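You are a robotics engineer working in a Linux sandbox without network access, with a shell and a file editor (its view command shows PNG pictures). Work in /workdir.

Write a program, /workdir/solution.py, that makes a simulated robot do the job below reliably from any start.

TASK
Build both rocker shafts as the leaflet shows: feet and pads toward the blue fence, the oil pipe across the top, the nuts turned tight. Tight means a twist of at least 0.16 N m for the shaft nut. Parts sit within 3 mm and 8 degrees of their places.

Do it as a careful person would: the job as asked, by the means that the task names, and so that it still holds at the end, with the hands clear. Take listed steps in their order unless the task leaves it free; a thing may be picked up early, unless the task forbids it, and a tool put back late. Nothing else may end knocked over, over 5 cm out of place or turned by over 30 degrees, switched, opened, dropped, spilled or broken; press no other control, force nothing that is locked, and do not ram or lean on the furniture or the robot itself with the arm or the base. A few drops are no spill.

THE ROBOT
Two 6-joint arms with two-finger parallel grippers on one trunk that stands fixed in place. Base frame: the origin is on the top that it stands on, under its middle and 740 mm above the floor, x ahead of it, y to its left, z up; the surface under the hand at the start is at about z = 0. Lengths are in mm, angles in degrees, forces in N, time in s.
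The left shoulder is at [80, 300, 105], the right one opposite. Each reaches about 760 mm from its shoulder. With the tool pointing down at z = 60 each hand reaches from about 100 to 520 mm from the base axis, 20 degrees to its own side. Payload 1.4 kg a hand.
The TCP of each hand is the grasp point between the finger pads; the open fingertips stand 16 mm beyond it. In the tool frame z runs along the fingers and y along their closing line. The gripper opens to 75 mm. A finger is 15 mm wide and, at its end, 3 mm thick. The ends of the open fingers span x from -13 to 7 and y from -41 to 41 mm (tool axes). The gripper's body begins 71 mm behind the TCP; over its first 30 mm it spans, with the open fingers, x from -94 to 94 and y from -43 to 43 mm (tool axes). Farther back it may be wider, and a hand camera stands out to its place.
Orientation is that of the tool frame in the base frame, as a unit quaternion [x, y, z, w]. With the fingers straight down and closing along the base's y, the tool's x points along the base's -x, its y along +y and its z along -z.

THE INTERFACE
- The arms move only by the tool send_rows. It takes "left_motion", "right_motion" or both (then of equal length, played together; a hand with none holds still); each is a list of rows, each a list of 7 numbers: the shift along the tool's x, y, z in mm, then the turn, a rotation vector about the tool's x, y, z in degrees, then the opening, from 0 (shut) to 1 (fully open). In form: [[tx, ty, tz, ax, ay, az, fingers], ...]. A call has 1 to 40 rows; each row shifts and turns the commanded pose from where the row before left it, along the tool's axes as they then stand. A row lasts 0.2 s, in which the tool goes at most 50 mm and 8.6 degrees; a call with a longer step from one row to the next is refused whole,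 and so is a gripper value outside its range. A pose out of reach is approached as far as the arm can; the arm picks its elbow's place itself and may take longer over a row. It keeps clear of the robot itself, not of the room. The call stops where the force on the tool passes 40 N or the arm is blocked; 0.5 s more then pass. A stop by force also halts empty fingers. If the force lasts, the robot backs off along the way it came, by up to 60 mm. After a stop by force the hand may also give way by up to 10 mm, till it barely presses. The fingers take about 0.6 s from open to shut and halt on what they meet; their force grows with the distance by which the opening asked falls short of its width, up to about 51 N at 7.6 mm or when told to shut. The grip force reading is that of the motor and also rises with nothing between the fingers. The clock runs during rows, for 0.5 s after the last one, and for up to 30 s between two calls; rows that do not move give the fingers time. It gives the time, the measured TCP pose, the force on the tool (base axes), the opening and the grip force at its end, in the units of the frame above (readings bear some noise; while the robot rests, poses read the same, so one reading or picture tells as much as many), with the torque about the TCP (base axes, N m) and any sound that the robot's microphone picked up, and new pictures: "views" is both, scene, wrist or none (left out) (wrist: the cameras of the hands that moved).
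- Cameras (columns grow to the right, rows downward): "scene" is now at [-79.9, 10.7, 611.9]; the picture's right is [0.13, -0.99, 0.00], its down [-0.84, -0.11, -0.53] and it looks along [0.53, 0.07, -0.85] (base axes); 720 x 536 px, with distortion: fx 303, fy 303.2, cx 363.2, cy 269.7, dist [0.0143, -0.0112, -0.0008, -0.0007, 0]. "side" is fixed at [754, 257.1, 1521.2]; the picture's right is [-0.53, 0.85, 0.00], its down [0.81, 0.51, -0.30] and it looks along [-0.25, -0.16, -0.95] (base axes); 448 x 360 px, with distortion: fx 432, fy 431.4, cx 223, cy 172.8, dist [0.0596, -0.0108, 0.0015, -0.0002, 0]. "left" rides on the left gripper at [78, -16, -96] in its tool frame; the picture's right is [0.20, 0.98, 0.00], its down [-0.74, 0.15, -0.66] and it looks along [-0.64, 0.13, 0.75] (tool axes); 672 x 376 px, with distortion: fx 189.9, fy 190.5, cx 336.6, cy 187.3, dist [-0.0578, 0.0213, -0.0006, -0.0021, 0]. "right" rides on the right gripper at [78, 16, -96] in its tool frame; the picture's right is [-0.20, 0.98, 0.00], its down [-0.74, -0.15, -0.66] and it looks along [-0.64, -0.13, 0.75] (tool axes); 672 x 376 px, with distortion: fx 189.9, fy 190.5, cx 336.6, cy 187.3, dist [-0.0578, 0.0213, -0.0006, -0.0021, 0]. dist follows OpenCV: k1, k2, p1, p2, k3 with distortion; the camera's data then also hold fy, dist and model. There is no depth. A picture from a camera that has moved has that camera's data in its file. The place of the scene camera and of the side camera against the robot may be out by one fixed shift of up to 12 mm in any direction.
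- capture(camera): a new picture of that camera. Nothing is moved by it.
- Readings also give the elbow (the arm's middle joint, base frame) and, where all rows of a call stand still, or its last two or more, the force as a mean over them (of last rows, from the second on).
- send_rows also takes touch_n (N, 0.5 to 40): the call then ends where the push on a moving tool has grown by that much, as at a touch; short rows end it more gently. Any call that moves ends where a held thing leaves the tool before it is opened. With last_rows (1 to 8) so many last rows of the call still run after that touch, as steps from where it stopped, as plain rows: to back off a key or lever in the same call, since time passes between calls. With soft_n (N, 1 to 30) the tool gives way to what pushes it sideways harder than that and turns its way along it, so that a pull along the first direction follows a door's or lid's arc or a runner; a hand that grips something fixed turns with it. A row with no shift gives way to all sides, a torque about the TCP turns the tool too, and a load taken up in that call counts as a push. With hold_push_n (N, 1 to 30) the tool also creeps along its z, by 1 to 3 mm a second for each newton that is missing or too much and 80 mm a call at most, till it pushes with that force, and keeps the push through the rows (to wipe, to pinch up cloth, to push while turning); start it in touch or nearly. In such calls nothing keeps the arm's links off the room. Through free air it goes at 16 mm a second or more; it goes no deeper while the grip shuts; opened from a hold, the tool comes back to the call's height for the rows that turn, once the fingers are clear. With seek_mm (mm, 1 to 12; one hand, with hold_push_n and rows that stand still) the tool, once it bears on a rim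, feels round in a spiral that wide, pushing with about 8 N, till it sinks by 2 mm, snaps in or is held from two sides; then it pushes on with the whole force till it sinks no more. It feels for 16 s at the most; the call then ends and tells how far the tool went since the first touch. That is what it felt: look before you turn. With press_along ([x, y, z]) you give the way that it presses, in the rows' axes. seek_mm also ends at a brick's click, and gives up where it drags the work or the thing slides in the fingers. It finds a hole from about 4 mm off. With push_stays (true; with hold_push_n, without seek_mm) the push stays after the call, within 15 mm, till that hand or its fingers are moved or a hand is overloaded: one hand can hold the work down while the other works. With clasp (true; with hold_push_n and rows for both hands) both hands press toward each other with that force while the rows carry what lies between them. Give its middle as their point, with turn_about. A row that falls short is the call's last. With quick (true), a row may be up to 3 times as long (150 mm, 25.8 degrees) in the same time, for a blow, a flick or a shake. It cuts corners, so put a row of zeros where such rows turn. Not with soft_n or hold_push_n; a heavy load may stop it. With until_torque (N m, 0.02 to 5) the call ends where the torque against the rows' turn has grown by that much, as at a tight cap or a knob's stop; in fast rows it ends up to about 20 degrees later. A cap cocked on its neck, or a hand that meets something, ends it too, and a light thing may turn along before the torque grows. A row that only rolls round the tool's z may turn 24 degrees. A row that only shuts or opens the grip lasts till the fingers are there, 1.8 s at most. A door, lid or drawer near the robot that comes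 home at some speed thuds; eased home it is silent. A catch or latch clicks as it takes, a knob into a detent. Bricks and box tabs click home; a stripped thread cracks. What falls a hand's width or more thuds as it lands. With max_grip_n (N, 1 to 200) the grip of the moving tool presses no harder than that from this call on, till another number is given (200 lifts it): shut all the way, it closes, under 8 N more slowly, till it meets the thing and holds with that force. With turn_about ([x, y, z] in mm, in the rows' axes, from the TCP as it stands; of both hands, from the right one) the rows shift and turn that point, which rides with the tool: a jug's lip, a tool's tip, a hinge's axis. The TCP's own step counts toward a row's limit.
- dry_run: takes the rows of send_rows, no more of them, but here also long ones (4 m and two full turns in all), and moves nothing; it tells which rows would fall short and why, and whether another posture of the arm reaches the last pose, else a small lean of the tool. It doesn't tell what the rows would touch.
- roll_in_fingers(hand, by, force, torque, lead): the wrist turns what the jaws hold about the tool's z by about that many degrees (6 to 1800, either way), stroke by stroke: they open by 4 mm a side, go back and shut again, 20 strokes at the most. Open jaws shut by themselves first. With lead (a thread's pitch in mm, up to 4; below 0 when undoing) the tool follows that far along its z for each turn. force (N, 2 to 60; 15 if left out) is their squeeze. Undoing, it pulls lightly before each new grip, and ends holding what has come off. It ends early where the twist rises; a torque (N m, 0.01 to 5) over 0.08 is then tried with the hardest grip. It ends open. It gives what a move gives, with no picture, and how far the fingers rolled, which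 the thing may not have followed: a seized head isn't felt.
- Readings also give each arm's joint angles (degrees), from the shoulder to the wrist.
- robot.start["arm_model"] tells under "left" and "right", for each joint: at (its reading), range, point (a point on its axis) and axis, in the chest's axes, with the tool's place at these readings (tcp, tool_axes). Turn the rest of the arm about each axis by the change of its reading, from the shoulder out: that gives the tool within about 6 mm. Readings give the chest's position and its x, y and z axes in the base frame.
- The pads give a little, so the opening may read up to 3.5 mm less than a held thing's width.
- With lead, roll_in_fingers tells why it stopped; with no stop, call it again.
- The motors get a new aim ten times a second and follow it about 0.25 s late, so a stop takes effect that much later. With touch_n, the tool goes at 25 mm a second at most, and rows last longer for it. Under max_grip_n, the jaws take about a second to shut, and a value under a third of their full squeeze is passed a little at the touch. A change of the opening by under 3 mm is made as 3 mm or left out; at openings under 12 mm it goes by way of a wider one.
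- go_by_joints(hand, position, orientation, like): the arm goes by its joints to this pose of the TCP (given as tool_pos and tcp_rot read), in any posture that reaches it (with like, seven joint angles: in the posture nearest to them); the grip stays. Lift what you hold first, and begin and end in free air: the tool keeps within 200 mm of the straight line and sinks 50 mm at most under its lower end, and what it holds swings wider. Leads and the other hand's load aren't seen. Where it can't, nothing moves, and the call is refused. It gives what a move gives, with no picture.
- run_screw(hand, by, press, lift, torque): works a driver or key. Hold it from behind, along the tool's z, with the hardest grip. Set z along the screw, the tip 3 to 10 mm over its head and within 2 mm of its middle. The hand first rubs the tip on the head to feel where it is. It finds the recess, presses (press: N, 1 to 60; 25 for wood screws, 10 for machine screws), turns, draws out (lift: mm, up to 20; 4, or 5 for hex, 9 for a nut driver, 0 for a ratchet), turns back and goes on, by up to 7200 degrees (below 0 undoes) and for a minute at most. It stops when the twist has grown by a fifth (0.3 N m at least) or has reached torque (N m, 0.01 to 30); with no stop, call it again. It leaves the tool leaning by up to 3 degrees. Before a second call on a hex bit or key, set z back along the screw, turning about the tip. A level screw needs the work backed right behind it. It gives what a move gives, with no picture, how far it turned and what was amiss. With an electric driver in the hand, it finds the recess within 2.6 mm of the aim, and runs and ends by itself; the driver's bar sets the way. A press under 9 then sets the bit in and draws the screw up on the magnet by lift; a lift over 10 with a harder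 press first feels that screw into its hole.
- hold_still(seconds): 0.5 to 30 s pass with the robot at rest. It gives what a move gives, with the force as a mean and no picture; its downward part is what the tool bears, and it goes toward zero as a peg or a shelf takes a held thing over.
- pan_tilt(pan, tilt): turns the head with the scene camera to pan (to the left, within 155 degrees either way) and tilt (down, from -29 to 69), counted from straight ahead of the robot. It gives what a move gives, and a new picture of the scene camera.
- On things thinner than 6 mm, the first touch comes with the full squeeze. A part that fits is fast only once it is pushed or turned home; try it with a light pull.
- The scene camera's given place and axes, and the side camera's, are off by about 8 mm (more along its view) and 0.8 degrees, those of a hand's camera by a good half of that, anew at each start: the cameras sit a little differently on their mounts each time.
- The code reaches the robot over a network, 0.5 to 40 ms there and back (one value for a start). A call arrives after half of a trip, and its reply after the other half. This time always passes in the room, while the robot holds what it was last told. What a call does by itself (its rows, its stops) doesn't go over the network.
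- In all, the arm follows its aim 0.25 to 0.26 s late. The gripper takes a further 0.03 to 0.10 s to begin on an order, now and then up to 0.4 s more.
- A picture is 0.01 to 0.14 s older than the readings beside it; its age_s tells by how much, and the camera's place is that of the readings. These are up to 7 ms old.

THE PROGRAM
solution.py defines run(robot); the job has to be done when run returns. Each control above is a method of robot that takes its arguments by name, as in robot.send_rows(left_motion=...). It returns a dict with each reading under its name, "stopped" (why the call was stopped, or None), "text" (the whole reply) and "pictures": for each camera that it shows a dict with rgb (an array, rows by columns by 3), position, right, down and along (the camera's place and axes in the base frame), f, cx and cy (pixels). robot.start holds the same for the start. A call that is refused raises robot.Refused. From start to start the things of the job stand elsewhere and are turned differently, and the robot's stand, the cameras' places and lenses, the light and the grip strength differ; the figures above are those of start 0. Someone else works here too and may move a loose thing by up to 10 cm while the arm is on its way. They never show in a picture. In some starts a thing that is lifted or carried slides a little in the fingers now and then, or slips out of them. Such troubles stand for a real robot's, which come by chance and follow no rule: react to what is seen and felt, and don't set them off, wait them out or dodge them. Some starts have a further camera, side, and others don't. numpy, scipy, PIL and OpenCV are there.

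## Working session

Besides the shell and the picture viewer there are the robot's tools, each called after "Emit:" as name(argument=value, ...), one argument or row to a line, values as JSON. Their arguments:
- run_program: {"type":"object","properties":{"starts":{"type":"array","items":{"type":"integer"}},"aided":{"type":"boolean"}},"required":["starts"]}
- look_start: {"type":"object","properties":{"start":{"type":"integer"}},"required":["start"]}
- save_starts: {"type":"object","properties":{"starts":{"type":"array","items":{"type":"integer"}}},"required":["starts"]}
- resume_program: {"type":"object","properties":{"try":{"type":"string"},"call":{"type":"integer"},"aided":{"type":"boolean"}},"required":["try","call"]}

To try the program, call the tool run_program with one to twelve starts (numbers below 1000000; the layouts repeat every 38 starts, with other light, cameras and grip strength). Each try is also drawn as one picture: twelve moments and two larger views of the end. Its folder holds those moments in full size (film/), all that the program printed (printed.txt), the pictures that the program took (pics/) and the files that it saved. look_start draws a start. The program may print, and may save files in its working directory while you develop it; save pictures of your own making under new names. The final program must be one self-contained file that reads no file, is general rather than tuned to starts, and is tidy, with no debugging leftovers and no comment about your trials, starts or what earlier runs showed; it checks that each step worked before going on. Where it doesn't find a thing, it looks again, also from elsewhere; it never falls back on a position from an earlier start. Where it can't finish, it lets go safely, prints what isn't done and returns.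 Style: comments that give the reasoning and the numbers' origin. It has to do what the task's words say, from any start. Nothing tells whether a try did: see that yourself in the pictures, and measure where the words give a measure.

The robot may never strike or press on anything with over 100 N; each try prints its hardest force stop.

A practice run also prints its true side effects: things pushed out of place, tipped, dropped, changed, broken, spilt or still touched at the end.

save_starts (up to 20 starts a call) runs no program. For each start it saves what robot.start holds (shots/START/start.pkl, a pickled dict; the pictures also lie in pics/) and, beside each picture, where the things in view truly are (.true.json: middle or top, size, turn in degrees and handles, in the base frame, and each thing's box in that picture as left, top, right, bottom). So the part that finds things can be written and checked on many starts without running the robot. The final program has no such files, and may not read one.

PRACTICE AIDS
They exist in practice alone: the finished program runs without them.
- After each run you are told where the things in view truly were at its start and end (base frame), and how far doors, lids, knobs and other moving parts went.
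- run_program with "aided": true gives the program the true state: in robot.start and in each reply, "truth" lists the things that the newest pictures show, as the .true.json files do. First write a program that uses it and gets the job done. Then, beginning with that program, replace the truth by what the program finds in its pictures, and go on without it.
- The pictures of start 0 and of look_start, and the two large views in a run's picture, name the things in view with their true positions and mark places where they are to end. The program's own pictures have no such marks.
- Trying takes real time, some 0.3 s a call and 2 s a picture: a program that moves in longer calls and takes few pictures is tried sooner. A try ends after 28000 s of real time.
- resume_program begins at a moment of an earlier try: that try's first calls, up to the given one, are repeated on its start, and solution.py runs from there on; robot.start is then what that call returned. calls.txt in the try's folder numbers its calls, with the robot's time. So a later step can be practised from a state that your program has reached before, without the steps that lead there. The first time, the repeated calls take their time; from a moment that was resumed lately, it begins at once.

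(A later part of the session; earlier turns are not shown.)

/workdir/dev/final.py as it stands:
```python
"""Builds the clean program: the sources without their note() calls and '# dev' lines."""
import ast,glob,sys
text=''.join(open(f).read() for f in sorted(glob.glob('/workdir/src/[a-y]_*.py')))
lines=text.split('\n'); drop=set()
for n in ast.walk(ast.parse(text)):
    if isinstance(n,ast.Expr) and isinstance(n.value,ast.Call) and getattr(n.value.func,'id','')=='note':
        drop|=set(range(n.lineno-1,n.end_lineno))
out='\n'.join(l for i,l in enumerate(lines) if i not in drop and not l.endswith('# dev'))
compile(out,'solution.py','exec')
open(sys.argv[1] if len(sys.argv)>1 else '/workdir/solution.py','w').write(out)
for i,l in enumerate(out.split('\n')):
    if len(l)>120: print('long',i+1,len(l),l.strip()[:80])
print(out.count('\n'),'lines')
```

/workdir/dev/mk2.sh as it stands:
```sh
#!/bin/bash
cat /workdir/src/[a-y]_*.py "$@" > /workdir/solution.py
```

```bash
cd /workdir/dev; cat e19.py; grep -h "examine.*lean" ../runs/03[0-5]*/notes.txt | grep -v "lean 0.00" | cut -c1-200 | head -20; grep -c "" ../runs/035*/notes.txt
```

```text
# drop each part once on its way, tilted
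DROPPED=set(); DRAW=np.random.default_rng(SEED)
def thread(a,work,seat,drop,room,_t=Hand.thread):
    s=JOB[0]; n=len(work.fitted)
    if n in DROPPED or n not in WHICH: return _t(a,work,seat,drop,room)
    DROPPED.add(n); N=4000; draw=DRAW; t=draw.uniform(0,SHARE)
    p0=a.part[:3,3]; at=p0+t*(seat[:3,3]-p0)*(1,1,0)+draw.normal(size=(N,3))*(20,20,0)+(0,0,1)*draw.uniform(0,30+100*t,(N,1))
    ax=turn(2,draw.uniform(0,360,N))[...,0]; tilt=draw.uniform(20,150,N)
    F=pose(at=at)@nudge(np.c_[0*ax,ax*tilt[:,None]])@flat(0,0,0,draw.uniform(0,360,N))
    T=F@a.hold; q=a.chain.solve(T); ok=np.flatnonzero((leeway(q)>6)&(T[:,2,2]<0.1))
    ok=ok[room.clearance(a.chain,q[ok],np.vstack([finger_balls(a.gap+25),a.load_balls()]))>10]
    if not len(ok): return _t(a,work,seat,drop,room)
    b=ok[np.argmax(np.minimum(tilt[ok],draw.choice((60,90,150,150)))+draw.random(len(ok))*10)]
    a.travel(q[b],room,a.load_balls()); a.grip(min(75,a.width+30)); note('DROP',a.kind.name,at[b],tilt[b]); raise Trouble('dropped on purpose')
Hand.thread=thread
 423 p120 examine sleeve [213.1 -37.1   0. ] 13.31 at [214.2 -24.2  14.5] lean 89.88 yaw 164.19 [5.7 0.  0. ]
../runs/035_start173/notes.txt:528
../runs/035_start176/notes.txt:678
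../runs/035_start177/notes.txt:592
../runs/035_start178/notes.txt:743
../runs/035_start180/notes.txt:635
../runs/035_start182/notes.txt:510
../runs/035_start183/notes.txt:532
../runs/035_start184/notes.txt:522
../runs/035_start185/notes.txt:519
../runs/035_start186/notes.txt:696
../runs/035_start187/notes.txt:598
../runs/035_start188/notes.txt:553
```

```bash
cd /workdir/dev; ./mk2.sh h.py e15.py
```

```text
(no output)
```

Emit:
run_program(
  starts=[189,191,198,201,204,209,194,207,213,219],
)

```text
start 189: the program ran to its end; ended at 868 s after 318 calls; force stops 0; side effects: none; picture: runs/036_start189/film.png
truly, at the start (base frame, mm): shaft pedestal middle [532.0, 90.0, 11.0], turned -153.0 degrees; thrust washer middle [450.0, 73.0, 14.0], turned -90.0 degrees; inlet rocker middle [443.0, 527.0, 8.0], turned -178.0 degrees; spacer sleeve middle [510.0, 22.0, 12.0], turned 32.0 degrees; inlet rocker middle [268.0, 463.0, 8.0], turned 97.0 degrees; thrust washer middle [450.0, 11.0, 14.0], turned -90.0 degrees; shaft pedestal middle [331.0, -83.0, 11.0], turned -22.0 degrees; shaft pedestal middle [269.0, 35.0, 11.0], turned 169.0 degrees; thrust washer middle [450.0, -51.0, 14.0], turned -90.0 degrees; exhaust rocker middle [343.0, 515.0, 8.0], turned 83.0 degrees; spacer sleeve middle [343.0, 66.0, 12.0], turned -21.0 degrees; exhaust rocker middle [473.0, 600.0, 8.0], turned -172.0 degrees; thrust washer middle [450.0, -113.0, 14.0], turned -90.0 degrees; shaft pedestal middle [116.0, -13.0, 11.0], turned -136.0 degrees; oil pipe middle [536.0, 236.0, 12.0], turned 144.0 degrees; shaft nut middle [132.0, 620.0, 8.0], turned -116.0 degrees
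truly, at the end (base frame, mm): shaft pedestal middle [366.0, 185.0, 51.0], turned -89.0 degrees; thrust washer middle [360.0, 185.0, 64.0], turned -120.0 degrees; inlet rocker middle [443.0, 527.0, 8.0], turned -178.0 degrees; spacer sleeve middle [510.0, 22.0, 12.0], turned 32.0 degrees; inlet rocker middle [268.0, 463.0, 8.0], turned 97.0 degrees; thrust washer middle [360.0, 315.0, 64.0], turned -105.0 degrees; shaft pedestal middle [331.0, -83.0, 11.0], turned -22.0 degrees; shaft pedestal middle [366.0, 315.0, 51.0], turned -89.0 degrees; thrust washer middle [450.0, -51.0, 14.0], turned -90.0 degrees; exhaust rocker middle [343.0, 515.0, 8.0], turned 83.0 degrees; spacer sleeve middle [343.0, 66.0, 12.0], turned -21.0 degrees; exhaust rocker middle [473.0, 600.0, 8.0], turned -172.0 degrees; thrust washer middle [450.0, -113.0, 14.0], turned -90.0 degrees; shaft pedestal middle [115.0, -13.0, 11.0], turned -130.0 degrees; oil pipe middle [536.0, 236.0, 12.0], turned 144.0 degrees; shaft nut middle [132.0, 620.0, 8.0], turned -116.0 degrees
Trying again, as the left arm was stopped: stopped in row 6 (left hand): the held thing left the tool; the commanded pose is now the measured one.
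Trying again, as the seat of the inlet rocker can't be reached.
Trying again, as the seat of the inlet rocker can't be reached.
Trying again, as the seat of the inlet rocker can't be reached.
Trying again, as the seat of the inlet rocker can't be reached.
Trying again, as the seat of the inlet rocker can't be reached.
Trying again, as the seat of the inlet rocker can't be reached.
Trying again, as the seat of the inlet rocker can't be reached.
Trying again, as the seat of the inlet rocker can't be reached.
Trying again, as the seat of the inlet rocker can't be reached.
Trying again, as the seat of the inlet rocker can't be reached.
Stopped, as the inlet rocker couldn't be fitted. Not fitted: inlet rocker, exhaust rocker, sleeve, sleeve, inlet rocker, exhaust rocker, washer, washer, pedestal, pedestal, pipe, nut, nut.

start 191: the program ran to its end; ended at 2885 s after 1233 calls; force stops 0; side effects: none; picture: runs/036_start191/film.png
truly, at the start (base frame, mm): shaft pedestal middle [263.0, 140.0, 11.0], turned 119.0 degrees; thrust washer middle [450.0, -127.0, 14.0], turned -90.0 degrees; inlet rocker middle [271.0, 421.0, 8.0], turned -134.0 degrees; spacer sleeve middle [117.0, -102.0, 12.0], turned 88.0 degrees; inlet rocker middle [526.0, 52.0, 8.0], turned 22.0 degrees; thrust washer middle [450.0, -189.0, 14.0], turned -90.0 degrees; shaft pedestal middle [347.0, -238.0, 11.0], turned -149.0 degrees; shaft pedestal middle [234.0, -265.0, 11.0], turned -22.0 degrees; thrust washer middle [450.0, -251.0, 14.0], turned -90.0 degrees; exhaust rocker middle [126.0, 75.0, 8.0], turned 126.0 degrees; spacer sleeve middle [659.0, -108.0, 12.0], turned 68.0 degrees; exhaust rocker middle [290.0, 287.0, 8.0], turned 167.0 degrees; thrust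 washer middle [450.0, -313.0, 14.0], turned -90.0 degrees; shaft pedestal middle [605.0, -270.0, 11.0], turned -88.0 degrees; oil pipe middle [264.0, -35.0, 12.0], turned 70.0 degrees; shaft nut middle [490.0, -49.0, 8.0], turned 14.0 degrees
truly, at the end (base frame, mm): shaft pedestal middle [366.0, -15.0, 137.0], turned -90.0 degrees; thrust washer middle [360.0, 115.0, 124.0], turned -60.0 degrees; inlet rocker middle [361.0, 124.0, 74.0], turned -90.0 degrees; spacer sleeve middle [360.0, 115.0, 94.0], turned -127.0 degrees; inlet rocker middle [361.0, 123.0, 114.0], turned -90.0 degrees; thrust washer middle [360.0, 115.0, 64.0], turned -60.0 degrees; shaft pedestal middle [366.0, 115.0, 51.0], turned -90.0 degrees; shaft pedestal middle [366.0, 115.0, 137.0], turned -89.0 degrees; thrust washer middle [360.0, -15.0, 64.0], turned -76.0 degrees; exhaust rocker middle [361.0, -11.0, 74.0], turned -90.0 degrees; spacer sleeve middle [360.0, -15.0, 94.0], turned 40.0 degrees; exhaust rocker middle [361.0, -11.0, 114.0], turned -89.0 degrees; thrust washer middle [360.0, -15.0, 124.0], turned -46.0 degrees; shaft pedestal middle [366.0, -15.0, 51.0], turned -90.0 degrees; oil pipe middle [359.0, 50.0, 161.0], turned 90.0 degrees; shaft nut middle [360.0, 115.0, 166.0], turned 42.0 degrees
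Trying again, as the pedestal isn't where it was.
A nut is tight, at 0.36 N m.
Trying again, as the right arm touched something.
Trying again, as no nut can be reached.
Trying again, as the fingers missed the nut.
Trying again, as the fingers missed the nut.
Trying again, as no nut can be reached.
Trying again, as no nut can be reached.
A nut is tight, at 0.39 N m.

start 198: the program ran to its end; ended at 2211 s after 1051 calls; force stops 0; side effects: none; picture: runs/036_start198/film.png
truly, at the start (base frame, mm): shaft pedestal middle [377.0, -64.0, 11.0], turned -180.0 degrees; thrust washer middle [450.0, -27.0, 14.0], turned -90.0 degrees; inlet rocker middle [179.0, 355.0, 8.0], turned 129.0 degrees; spacer sleeve middle [274.0, 6.0, 12.0], turned -40.0 degrees; inlet rocker middle [555.0, 165.0, 8.0], turned -158.0 degrees; thrust washer middle [450.0, -89.0, 14.0], turned -90.0 degrees; shaft pedestal middle [166.0, -9.0, 11.0], turned 116.0 degrees; shaft pedestal middle [276.0, 210.0, 11.0], turned -36.0 degrees; thrust washer middle [450.0, -151.0, 14.0], turned -90.0 degrees; exhaust rocker middle [425.0, 533.0, 8.0], turned 89.0 degrees; spacer sleeve middle [604.0, -35.0, 12.0], turned -116.0 degrees; exhaust rocker middle [115.0, 512.0, 8.0], turned -130.0 degrees; thrust washer middle [450.0, -213.0, 14.0], turned -90.0 degrees; shaft pedestal middle [275.0, -145.0, 11.0], turned -110.0 degrees; oil pipe middle [436.0, 360.0, 12.0], turned 159.0 degrees; shaft nut middle [174.0, 180.0, 8.0], turned -102.0 degrees
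truly, at the end (base frame, mm): shaft pedestal middle [366.0, 85.0, 137.0], turned -90.0 degrees; thrust washer middle [360.0, 215.0, 64.0], turned -104.0 degrees; inlet rocker middle [361.0, 223.0, 114.0], turned -90.0 degrees; spacer sleeve middle [360.0, 85.0, 94.0], turned -55.0 degrees; inlet rocker middle [361.0, 223.0, 74.0], turned -88.0 degrees; thrust washer middle [360.0, 85.0, 64.0], turned -104.0 degrees; shaft pedestal middle [366.0, 215.0, 51.0], turned -90.0 degrees; shaft pedestal middle [366.0, 215.0, 137.0], turned -90.0 degrees; thrust washer middle [360.0, 215.0, 124.0], turned 31.0 degrees; exhaust rocker middle [361.0, 89.0, 74.0], turned -90.0 degrees; spacer sleeve middle [360.0, 215.0, 94.0], turned -134.0 degrees; exhaust rocker middle [361.0, 89.0, 114.0], turned -89.0 degrees; thrust washer middle [360.0, 85.0, 124.0], turned -30.0 degrees; shaft pedestal middle [366.0, 85.0, 51.0], turned -90.0 degrees; oil pipe middle [360.0, 150.0, 161.0], turned 89.0 degrees; shaft nut middle [360.0, 215.0, 166.0], turned 161.0 degrees
Trying again, as the fingers missed the washer.
Trying again, as the left arm was stopped: stopped in row 7 (left hand): the held thing left the tool; the commanded pose is now the measured one.
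A nut is tight, at 0.44 N m.
A nut is tight, at 0.43 N m.

start 201: the program ran to its end; ended at 4104 s after 1250 calls; force stops 0; side effects: none; picture: runs/036_start201/film.png
truly, at the start (base frame, mm): shaft pedestal middle [128.0, -19.0, 11.0], turned -32.0 degrees; thrust washer middle [370.0, 158.0, 14.0], turned -135.0 degrees; inlet rocker middle [775.0, 584.0, 8.0], turned -14.0 degrees; spacer sleeve middle [143.0, 237.0, 12.0], turned -176.0 degrees; inlet rocker middle [333.0, 614.0, 8.0], turned -94.0 degrees; thrust washer middle [326.0, 114.0, 14.0], turned -135.0 degrees; shaft pedestal middle [506.0, 213.0, 11.0], turned -173.0 degrees; shaft pedestal middle [251.0, 345.0, 11.0], turned 120.0 degrees; thrust washer middle [282.0, 70.0, 14.0], turned -135.0 degrees; exhaust rocker middle [392.0, 496.0, 8.0], turned 115.0 degrees; spacer sleeve middle [337.0, 401.0, 12.0], turned -92.0 degrees; exhaust rocker middle [582.0, 513.0, 8.0], turned 125.0 degrees; thrust washer middle [238.0, 26.0, 14.0], turned -135.0 degrees; shaft pedestal middle [189.0, 446.0, 11.0], turned 168.0 degrees; oil pipe middle [266.0, 498.0, 12.0], turned -32.0 degrees; shaft nut middle [613.0, 561.0, 8.0], turned 51.0 degrees
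truly, at the end (base frame, mm): shaft pedestal middle [482.0, 388.0, 51.0], turned -135.0 degrees; thrust washer middle [477.0, 392.0, 64.0], turned 180.0 degrees; inlet rocker middle [775.0, 584.0, 8.0], turned -14.0 degrees; spacer sleeve middle [385.0, 301.0, 94.0], turned 139.0 degrees; inlet rocker middle [484.0, 397.0, 74.0], turned -136.0 degrees; thrust washer middle [326.0, 114.0, 14.0], turned -135.0 degrees; shaft pedestal middle [506.0, 213.0, 11.0], turned -173.0 degrees; shaft pedestal middle [390.0, 296.0, 51.0], turned -133.0 degrees; thrust washer middle [282.0, 70.0, 14.0], turned -135.0 degrees; exhaust rocker middle [389.0, 303.0, 74.0], turned -135.0 degrees; spacer sleeve middle [477.0, 393.0, 94.0], turned -107.0 degrees; exhaust rocker middle [582.0, 513.0, 8.0], turned 125.0 degrees; thrust washer middle [385.0, 300.0, 64.0], turned 167.0 degrees; shaft pedestal middle [189.0, 446.0, 11.0], turned 168.0 degrees; oil pipe middle [266.0, 498.0, 12.0], turned -32.0 degrees; shaft nut middle [613.0, 561.0, 8.0], turned 51.0 degrees
Trying again, as the inlet rocker isn't where it was.
Trying again, as no inlet rocker is in sight.
Trying again, as no inlet rocker is in sight.
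Trying again, as the fingers missed the inlet rocker.
Trying again, as the inlet rocker isn't where it was.
Trying again, as no inlet rocker is in sight.
Trying again, as no inlet rocker is in sight.
Trying again, as no inlet rocker is in sight.
Trying again, as no inlet rocker is in sight.
Trying again, as the inlet rocker isn't where it was.
Stopped, as the inlet rocker couldn't be fitted. Not fitted: inlet rocker, exhaust rocker, washer, washer, pedestal, pedestal, pipe, nut, nut.

start 204: the program ran to its end; ended at 2284 s after 1049 calls; force stops 0; side effects: none; picture: runs/036_start204/film.png
truly, at the start (base frame, mm): shaft pedestal middle [582.0, 62.0, 11.0], turned 7.0 degrees; thrust washer middle [450.0, 73.0, 14.0], turned -90.0 degrees; inlet rocker middle [181.0, 366.0, 8.0], turned 11.0 degrees; spacer sleeve middle [369.0, 57.0, 12.0], turned -138.0 degrees; inlet rocker middle [428.0, 631.0, 8.0], turned -99.0 degrees; thrust washer middle [450.0, 11.0, 14.0], turned -90.0 degrees; shaft pedestal middle [351.0, -19.0, 11.0], turned 129.0 degrees; shaft pedestal middle [438.0, -224.0, 11.0], turned 39.0 degrees; thrust washer middle [450.0, -51.0, 14.0], turned -90.0 degrees; exhaust rocker middle [301.0, 672.0, 8.0], turned 161.0 degrees; spacer sleeve middle [255.0, 120.0, 12.0], turned -100.0 degrees; exhaust rocker middle [237.0, 513.0, 8.0], turned 145.0 degrees; thrust washer middle [450.0, -113.0, 14.0], turned -90.0 degrees; shaft pedestal middle [344.0, -168.0, 11.0], turned 109.0 degrees; oil pipe middle [166.0, 147.0, 12.0], turned -94.0 degrees; shaft nut middle [282.0, 214.0, 8.0], turned -91.0 degrees
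truly, at the end (base frame, mm): shaft pedestal middle [366.0, 185.0, 137.0], turned -90.0 degrees; thrust washer middle [360.0, 315.0, 124.0], turned -150.0 degrees; inlet rocker middle [361.0, 323.0, 114.0], turned -91.0 degrees; spacer sleeve middle [360.0, 315.0, 94.0], turned -153.0 degrees; inlet rocker middle [362.0, 323.0, 74.0], turned -95.0 degrees; thrust washer middle [360.0, 185.0, 64.0], turned -90.0 degrees; shaft pedestal middle [366.0, 315.0, 51.0], turned -89.0 degrees; shaft pedestal middle [366.0, 315.0, 137.0], turned -90.0 degrees; thrust washer middle [360.0, 315.0, 64.0], turned -90.0 degrees; exhaust rocker middle [361.0, 189.0, 114.0], turned -89.0 degrees; spacer sleeve middle [360.0, 185.0, 94.0], turned -115.0 degrees; exhaust rocker middle [361.0, 189.0, 74.0], turned -90.0 degrees; thrust washer middle [360.0, 185.0, 124.0], turned -90.0 degrees; shaft pedestal middle [366.0, 185.0, 51.0], turned -89.0 degrees; oil pipe middle [360.0, 250.0, 161.0], turned 90.0 degrees; shaft nut middle [360.0, 185.0, 166.0], turned 167.0 degrees
Trying again, as the exhaust rocker isn't where it was.
Trying again, as the fingers met something beside the inlet rocker.
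Trying again, as the pipe doesn't go on.
A nut is tight, at 0.42 N m.
A nut is tight, at 0.40 N m.

start 209: the program ran to its end; ended at 2000 s after 965 calls; force stops 0; side effects: none; picture: runs/036_start209/film.png
truly, at the start (base frame, mm): shaft pedestal middle [483.0, 23.0, 11.0], turned 76.0 degrees; thrust washer middle [370.0, 16.0, 14.0], turned -135.0 degrees; inlet rocker middle [525.0, 393.0, 8.0], turned -23.0 degrees; spacer sleeve middle [135.0, -54.0, 12.0], turned -63.0 degrees; inlet rocker middle [313.0, 273.0, 8.0], turned 73.0 degrees; thrust washer middle [326.0, -28.0, 14.0], turned -135.0 degrees; shaft pedestal middle [110.0, 108.0, 11.0], turned 177.0 degrees; shaft pedestal middle [426.0, -98.0, 11.0], turned -163.0 degrees; thrust washer middle [282.0, -71.0, 14.0], turned -135.0 degrees; exhaust rocker middle [754.0, 337.0, 8.0], turned -90.0 degrees; spacer sleeve middle [91.0, 9.0, 12.0], turned -78.0 degrees; exhaust rocker middle [579.0, 523.0, 8.0], turned -135.0 degrees; thrust washer middle [238.0, -115.0, 14.0], turned -135.0 degrees; shaft pedestal middle [205.0, 314.0, 11.0], turned 83.0 degrees; oil pipe middle [579.0, 120.0, 12.0], turned -126.0 degrees; shaft nut middle [489.0, 113.0, 8.0], turned -155.0 degrees
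truly, at the end (base frame, mm): shaft pedestal middle [389.0, 155.0, 51.0], turned -136.0 degrees; thrust washer middle [477.0, 251.0, 124.0], turned -105.0 degrees; inlet rocker middle [484.0, 256.0, 114.0], turned -135.0 degrees; spacer sleeve middle [477.0, 251.0, 94.0], turned 72.0 degrees; inlet rocker middle [484.0, 256.0, 74.0], turned -135.0 degrees; thrust washer middle [477.0, 251.0, 64.0], turned 153.0 degrees; shaft pedestal middle [482.0, 247.0, 137.0], turned -136.0 degrees; shaft pedestal middle [482.0, 247.0, 51.0], turned -135.0 degrees; thrust washer middle [386.0, 159.0, 64.0], turned -28.0 degrees; exhaust rocker middle [389.0, 161.0, 114.0], turned -135.0 degrees; spacer sleeve middle [386.0, 159.0, 94.0], turned 10.0 degrees; exhaust rocker middle [389.0, 161.0, 74.0], turned -135.0 degrees; thrust washer middle [385.0, 159.0, 124.0], turned 15.0 degrees; shaft pedestal middle [389.0, 155.0, 137.0], turned -135.0 degrees; oil pipe middle [431.0, 205.0, 161.0], turned -135.0 degrees; shaft nut middle [385.0, 159.0, 166.0], turned 118.0 degrees
A nut is tight, at 0.36 N m.
A nut is tight, at 0.33 N m.

start 194: the program ran to its end; ended at 1919 s after 920 calls; force stops 0; side effects: none; picture: runs/036_start194/film.png
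truly, at the start (base frame, mm): shaft pedestal middle [197.0, 67.0, 11.0], turned 57.0 degrees; thrust washer middle [450.0, -27.0, 14.0], turned -90.0 degrees; inlet rocker middle [280.0, 355.0, 8.0], turned -86.0 degrees; spacer sleeve middle [338.0, -102.0, 12.0], turned 155.0 degrees; inlet rocker middle [160.0, 270.0, 8.0], turned 80.0 degrees; thrust washer middle [450.0, -89.0, 14.0], turned -90.0 degrees; shaft pedestal middle [454.0, -338.0, 11.0], turned -110.0 degrees; shaft pedestal middle [378.0, -258.0, 11.0], turned 94.0 degrees; thrust washer middle [450.0, -151.0, 14.0], turned -90.0 degrees; exhaust rocker middle [480.0, 387.0, 8.0], turned 44.0 degrees; spacer sleeve middle [277.0, -48.0, 12.0], turned 70.0 degrees; exhaust rocker middle [180.0, 495.0, 8.0], turned -16.0 degrees; thrust washer middle [450.0, -213.0, 14.0], turned -90.0 degrees; shaft pedestal middle [551.0, 68.0, 11.0], turned -55.0 degrees; oil pipe middle [507.0, 207.0, 12.0], turned 32.0 degrees; shaft nut middle [247.0, 264.0, 8.0], turned 72.0 degrees
truly, at the end (base frame, mm): shaft pedestal middle [366.0, 215.0, 137.0], turned -91.0 degrees; thrust washer middle [360.0, 215.0, 64.0], turned -89.0 degrees; inlet rocker middle [361.0, 223.0, 74.0], turned -87.0 degrees; spacer sleeve middle [360.0, 215.0, 94.0], turned -145.0 degrees; inlet rocker middle [361.0, 223.0, 114.0], turned -90.0 degrees; thrust washer middle [360.0, 85.0, 64.0], turned -105.0 degrees; shaft pedestal middle [366.0, 85.0, 51.0], turned -91.0 degrees; shaft pedestal middle [366.0, 85.0, 137.0], turned -90.0 degrees; thrust washer middle [360.0, 215.0, 124.0], turned -75.0 degrees; exhaust rocker middle [361.0, 90.0, 114.0], turned -89.0 degrees; spacer sleeve middle [360.0, 85.0, 94.0], turned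 127.0 degrees; exhaust rocker middle [361.0, 89.0, 74.0], turned -90.0 degrees; thrust washer middle [360.0, 85.0, 124.0], turned -44.0 degrees; shaft pedestal middle [366.0, 215.0, 51.0], turned -90.0 degrees; oil pipe middle [359.0, 150.0, 161.0], turned -90.0 degrees; shaft nut middle [360.0, 85.0, 166.0], turned -15.0 degrees
Trying again, as the sleeve isn't where it was.
A nut is tight, at 0.51 N m.
A nut is tight, at 0.35 N m.

start 207: the program ran to its end; ended at 2285 s after 1064 calls; force stops 0; side effects: none; picture: runs/036_start207/film.png
truly, at the start (base frame, mm): shaft pedestal middle [432.0, 55.0, 11.0], turned 46.0 degrees; thrust washer middle [299.0, -54.0, 14.0], turned -135.0 degrees; inlet rocker middle [222.0, 347.0, 8.0], turned 94.0 degrees; spacer sleeve middle [361.0, -65.0, 12.0], turned -179.0 degrees; inlet rocker middle [551.0, 294.0, 8.0], turned -57.0 degrees; thrust washer middle [255.0, -98.0, 14.0], turned -135.0 degrees; shaft pedestal middle [277.0, -233.0, 11.0], turned 61.0 degrees; shaft pedestal middle [367.0, -151.0, 11.0], turned 47.0 degrees; thrust washer middle [211.0, -142.0, 14.0], turned -135.0 degrees; exhaust rocker middle [525.0, 567.0, 8.0], turned -115.0 degrees; spacer sleeve middle [110.0, 59.0, 12.0], turned 62.0 degrees; exhaust rocker middle [685.0, 349.0, 8.0], turned -175.0 degrees; thrust washer middle [168.0, -186.0, 14.0], turned -135.0 degrees; shaft pedestal middle [160.0, 224.0, 11.0], turned -37.0 degrees; oil pipe middle [591.0, 152.0, 12.0], turned 57.0 degrees; shaft nut middle [542.0, 401.0, 8.0], turned -158.0 degrees
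truly, at the end (base frame, mm): shaft pedestal middle [319.0, 84.0, 137.0], turned -133.0 degrees; thrust washer middle [315.0, 88.0, 64.0], turned -150.0 degrees; inlet rocker middle [413.0, 185.0, 114.0], turned -134.0 degrees; spacer sleeve middle [407.0, 180.0, 94.0], turned 111.0 degrees; inlet rocker middle [413.0, 185.0, 74.0], turned -137.0 degrees; thrust washer middle [315.0, 88.0, 124.0], turned -76.0 degrees; shaft pedestal middle [319.0, 84.0, 51.0], turned -134.0 degrees; shaft pedestal middle [411.0, 176.0, 51.0], turned -136.0 degrees; thrust washer middle [406.0, 180.0, 64.0], turned -30.0 degrees; exhaust rocker middle [319.0, 90.0, 74.0], turned -135.0 degrees; spacer sleeve middle [315.0, 89.0, 94.0], turned 78.0 degrees; exhaust rocker middle [319.0, 90.0, 114.0], turned -136.0 degrees; thrust washer middle [406.0, 180.0, 124.0], turned 16.0 degrees; shaft pedestal middle [411.0, 176.0, 137.0], turned -133.0 degrees; oil pipe middle [361.0, 135.0, 161.0], turned 44.0 degrees; shaft nut middle [407.0, 180.0, 166.0], turned 116.0 degrees
Trying again, as the left arm was stopped: stopped in row 7 (left hand): the held thing left the tool; the commanded pose is now the measured one.
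Trying again, as the right arm was stopped: stopped in row 7 (right hand): the held thing left the tool; the commanded pose is now the measured one.
A nut is tight, at 0.42 N m.
A nut is tight, at 0.40 N m.

start 213: the program ran to its end; ended at 2335 s after 1056 calls; force stops 0; side effects: none; picture: runs/036_start213/film.png
truly, at the start (base frame, mm): shaft pedestal middle [296.0, -436.0, 11.0], turned 56.0 degrees; thrust washer middle [450.0, -327.0, 14.0], turned -90.0 degrees; inlet rocker middle [182.0, 134.0, 8.0], turned 110.0 degrees; spacer sleeve middle [205.0, -192.0, 12.0], turned 126.0 degrees; inlet rocker middle [111.0, -124.0, 8.0], turned 136.0 degrees; thrust washer middle [450.0, -389.0, 14.0], turned -90.0 degrees; shaft pedestal middle [487.0, -234.0, 11.0], turned 80.0 degrees; shaft pedestal middle [640.0, -262.0, 11.0], turned 46.0 degrees; thrust washer middle [450.0, -451.0, 14.0], turned -90.0 degrees; exhaust rocker middle [346.0, 283.0, 8.0], turned 36.0 degrees; spacer sleeve middle [570.0, -582.0, 12.0], turned 143.0 degrees; exhaust rocker middle [325.0, 128.0, 8.0], turned 45.0 degrees; thrust washer middle [450.0, -513.0, 14.0], turned -90.0 degrees; shaft pedestal middle [209.0, -285.0, 11.0], turned 132.0 degrees; oil pipe middle [119.0, -464.0, 12.0], turned 94.0 degrees; shaft nut middle [520.0, -138.0, 8.0], turned 77.0 degrees
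truly, at the end (base frame, mm): shaft pedestal middle [366.0, -85.0, 51.0], turned -90.0 degrees; thrust washer middle [360.0, -215.0, 124.0], turned -57.0 degrees; inlet rocker middle [361.0, -77.0, 74.0], turned -90.0 degrees; spacer sleeve middle [360.0, -215.0, 94.0], turned -91.0 degrees; inlet rocker middle [361.0, -77.0, 114.0], turned -92.0 degrees; thrust washer middle [360.0, -85.0, 124.0], turned -46.0 degrees; shaft pedestal middle [366.0, -85.0, 137.0], turned -88.0 degrees; shaft pedestal middle [366.0, -215.0, 51.0], turned -90.0 degrees; thrust washer middle [360.0, -215.0, 64.0], turned -90.0 degrees; exhaust rocker middle [361.0, -211.0, 114.0], turned -89.0 degrees; spacer sleeve middle [360.0, -85.0, 94.0], turned -172.0 degrees; exhaust rocker middle [362.0, -211.0, 74.0], turned -92.0 degrees; thrust washer middle [360.0, -85.0, 64.0], turned -75.0 degrees; shaft pedestal middle [366.0, -215.0, 137.0], turned -87.0 degrees; oil pipe middle [361.0, -150.0, 161.0], turned -90.0 degrees; shaft nut middle [360.0, -85.0, 166.0], turned -17.0 degrees
Trying again, as the pedestal has slid in the fingers.
Trying again, as the left arm was stopped: stopped in row 7 (left hand): the held thing left the tool; the commanded pose is now the measured one.
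A nut is tight, at 0.39 N m.
A nut is tight, at 0.34 N m.

start 219: the program ran to its end; ended at 2162 s after 1010 calls; force stops 0; side effects: none; picture: runs/036_start219/film.png
truly, at the start (base frame, mm): shaft pedestal middle [241.0, -139.0, 11.0], turned -166.0 degrees; thrust washer middle [450.0, -427.0, 14.0], turned -90.0 degrees; inlet rocker middle [153.0, -149.0, 8.0], turned -118.0 degrees; spacer sleeve middle [281.0, -536.0, 12.0], turned 162.0 degrees; inlet rocker middle [500.0, 65.0, 8.0], turned 8.0 degrees; thrust washer middle [450.0, -489.0, 14.0], turned -90.0 degrees; shaft pedestal middle [542.0, -316.0, 11.0], turned 142.0 degrees; shaft pedestal middle [304.0, -463.0, 11.0], turned -36.0 degrees; thrust washer middle [450.0, -551.0, 14.0], turned -90.0 degrees; exhaust rocker middle [147.0, 58.0, 8.0], turned -117.0 degrees; spacer sleeve middle [239.0, -583.0, 12.0], turned -87.0 degrees; exhaust rocker middle [370.0, 143.0, 8.0], turned -86.0 degrees; thrust washer middle [450.0, -613.0, 14.0], turned -90.0 degrees; shaft pedestal middle [490.0, -201.0, 11.0], turned 118.0 degrees; oil pipe middle [283.0, -316.0, 12.0], turned -86.0 degrees; shaft nut middle [415.0, -18.0, 8.0], turned -132.0 degrees
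truly, at the end (base frame, mm): shaft pedestal middle [366.0, -315.0, 51.0], turned -89.0 degrees; thrust washer middle [360.0, -185.0, 64.0], turned -105.0 degrees; inlet rocker middle [361.0, -177.0, 74.0], turned -88.0 degrees; spacer sleeve middle [360.0, -315.0, 94.0], turned 147.0 degrees; inlet rocker middle [361.0, -177.0, 114.0], turned -92.0 degrees; thrust washer middle [360.0, -315.0, 64.0], turned -91.0 degrees; shaft pedestal middle [366.0, -185.0, 137.0], turned -89.0 degrees; shaft pedestal middle [366.0, -185.0, 51.0], turned -89.0 degrees; thrust washer middle [360.0, -185.0, 124.0], turned -45.0 degrees; exhaust rocker middle [361.0, -310.0, 114.0], turned -90.0 degrees; spacer sleeve middle [360.0, -185.0, 94.0], turned -88.0 degrees; exhaust rocker middle [361.0, -311.0, 74.0], turned -90.0 degrees; thrust washer middle [360.0, -315.0, 124.0], turned -135.0 degrees; shaft pedestal middle [366.0, -315.0, 137.0], turned -89.0 degrees; oil pipe middle [359.0, -250.0, 161.0], turned -90.0 degrees; shaft nut middle [360.0, -315.0, 166.0], turned 151.0 degrees
Trying again, as no pedestal is in sight.
Trying again, as the pedestal isn't where it was.
A nut is tight, at 0.43 N m.
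A nut is tight, at 0.34 N m.
```

```bash
cd /workdir; ls; ls src dev | head -150; wc -l src/*.py; grep -E "TROUBLE|SNAP|plan|shift" runs/036_start189/notes.txt | head -60
```

```text
dev
pics
runs
shots
solution.py
src
start0
v
dev:
all.sh
allt.pkl
arms.pkl
ba.py
base.py
cal1.py
cal2.py
cal3.py
cal4.py
cal5.py
cal6.py
cal7.py
cal8.py
cal9.py
calls.py
cam.py
ctx.sh
det.pkl
e1.py
e10.py
e11.py
e12.py
e13.py
e14.py
e15.py
e16.py
e17.py
e18.py
e19.py
e2.py
e20.py
e3.py
e4.py
e5.py
e6.py
e7.py
e8.py
e9.py
ed.py
edge.py
entries.py
final.py
fing.pkl
fing1.py
fix1.py
fix2.py
fix3.py
fixtures.pkl
h.py
keep.py
keep10.py
keep2.py
keep3.py
keep4.py
keep5.py
keep6.py
keep7.py
keep8.py
keep9.py
kin.py
lag.py
layouts.py
lib.py
loads.py
mk.sh
mk2.sh
mon.sh
mont.py
notes.txt
parts1.py
px
sh.py
short.py
sim.py
slips.py
sv.py
sw.py
t1.py
t10.py
t11.py
t12.py
t13.py
t14.py
t15.py
t16.py
t17.py
t18.py
t19.py
t2.py
t20.py
t21.py
t22.py
t23.py
t24.py
t25.py
t26.py
t27.py
t28.py
t3.py
t30.py
t31.py
t32.py
t33.py
t34.py
t35.py
t36.py
t37.py
t38.py
t39.py
t4.py
t5.py
t6.py
t7.py
t8.py
t9.py
t_fix.py
t_kin.py

src:
a_geometry.py
b_shapes.py
c_parts.py
d_vision.py
e_room.py
f_arm.py
g_plan.py
h_find.py
i_moves.py
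j_job.py
   254 src/a_geometry.py
   146 src/b_shapes.py
   187 src/c_parts.py
   262 src/d_vision.py
   228 src/e_room.py
   230 src/f_arm.py
   245 src/g_plan.py
   314 src/h_find.py
   303 src/i_moves.py
   526 src/j_job.py
  2695 total
  58 p25  SNAP 58 0 clock [163.3]
  58 p25  plan pedestal [23, 23, 26, None]
  86 p31  SNAP 86 1 clock [215.8]
  86 p31  plan pedestal [24, 24, None]
  95 p33  TROUBLE the left arm was stopped: stopped in row 6 (left hand): the held thing left the tool; the commanded pose is now the measured one
 112 p38  plan pedestal [16, 22, None]
 118 p40  plan pedestal [25, 17, None]
 144 p46  SNAP 144 2 clock [356.0]
 144 p46  plan washer [24, 26, 26, 26]
 169 p52  SNAP 169 3 clock [395.9]
 169 p52  plan washer [24, 26, 26]
 197 p58  SNAP 197 4 clock [439.1]
 197 p58  TROUBLE the seat of the inlet rocker can't be reached
 214 p63  TROUBLE the seat of the inlet rocker can't be reached
 227 p68  TROUBLE the seat of the inlet rocker can't be reached
 240 p73  TROUBLE the seat of the inlet rocker can't be reached
 253 p78  TROUBLE the seat of the inlet rocker can't be reached
 266 p83  TROUBLE the seat of the inlet rocker can't be reached
 279 p88  TROUBLE the seat of the inlet rocker can't be reached
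 292 p93  TROUBLE the seat of the inlet rocker can't be reached
 305 p98  TROUBLE the seat of the inlet rocker can't be reached
 318 p103 TROUBLE the seat of the inlet rocker can't be reached
```

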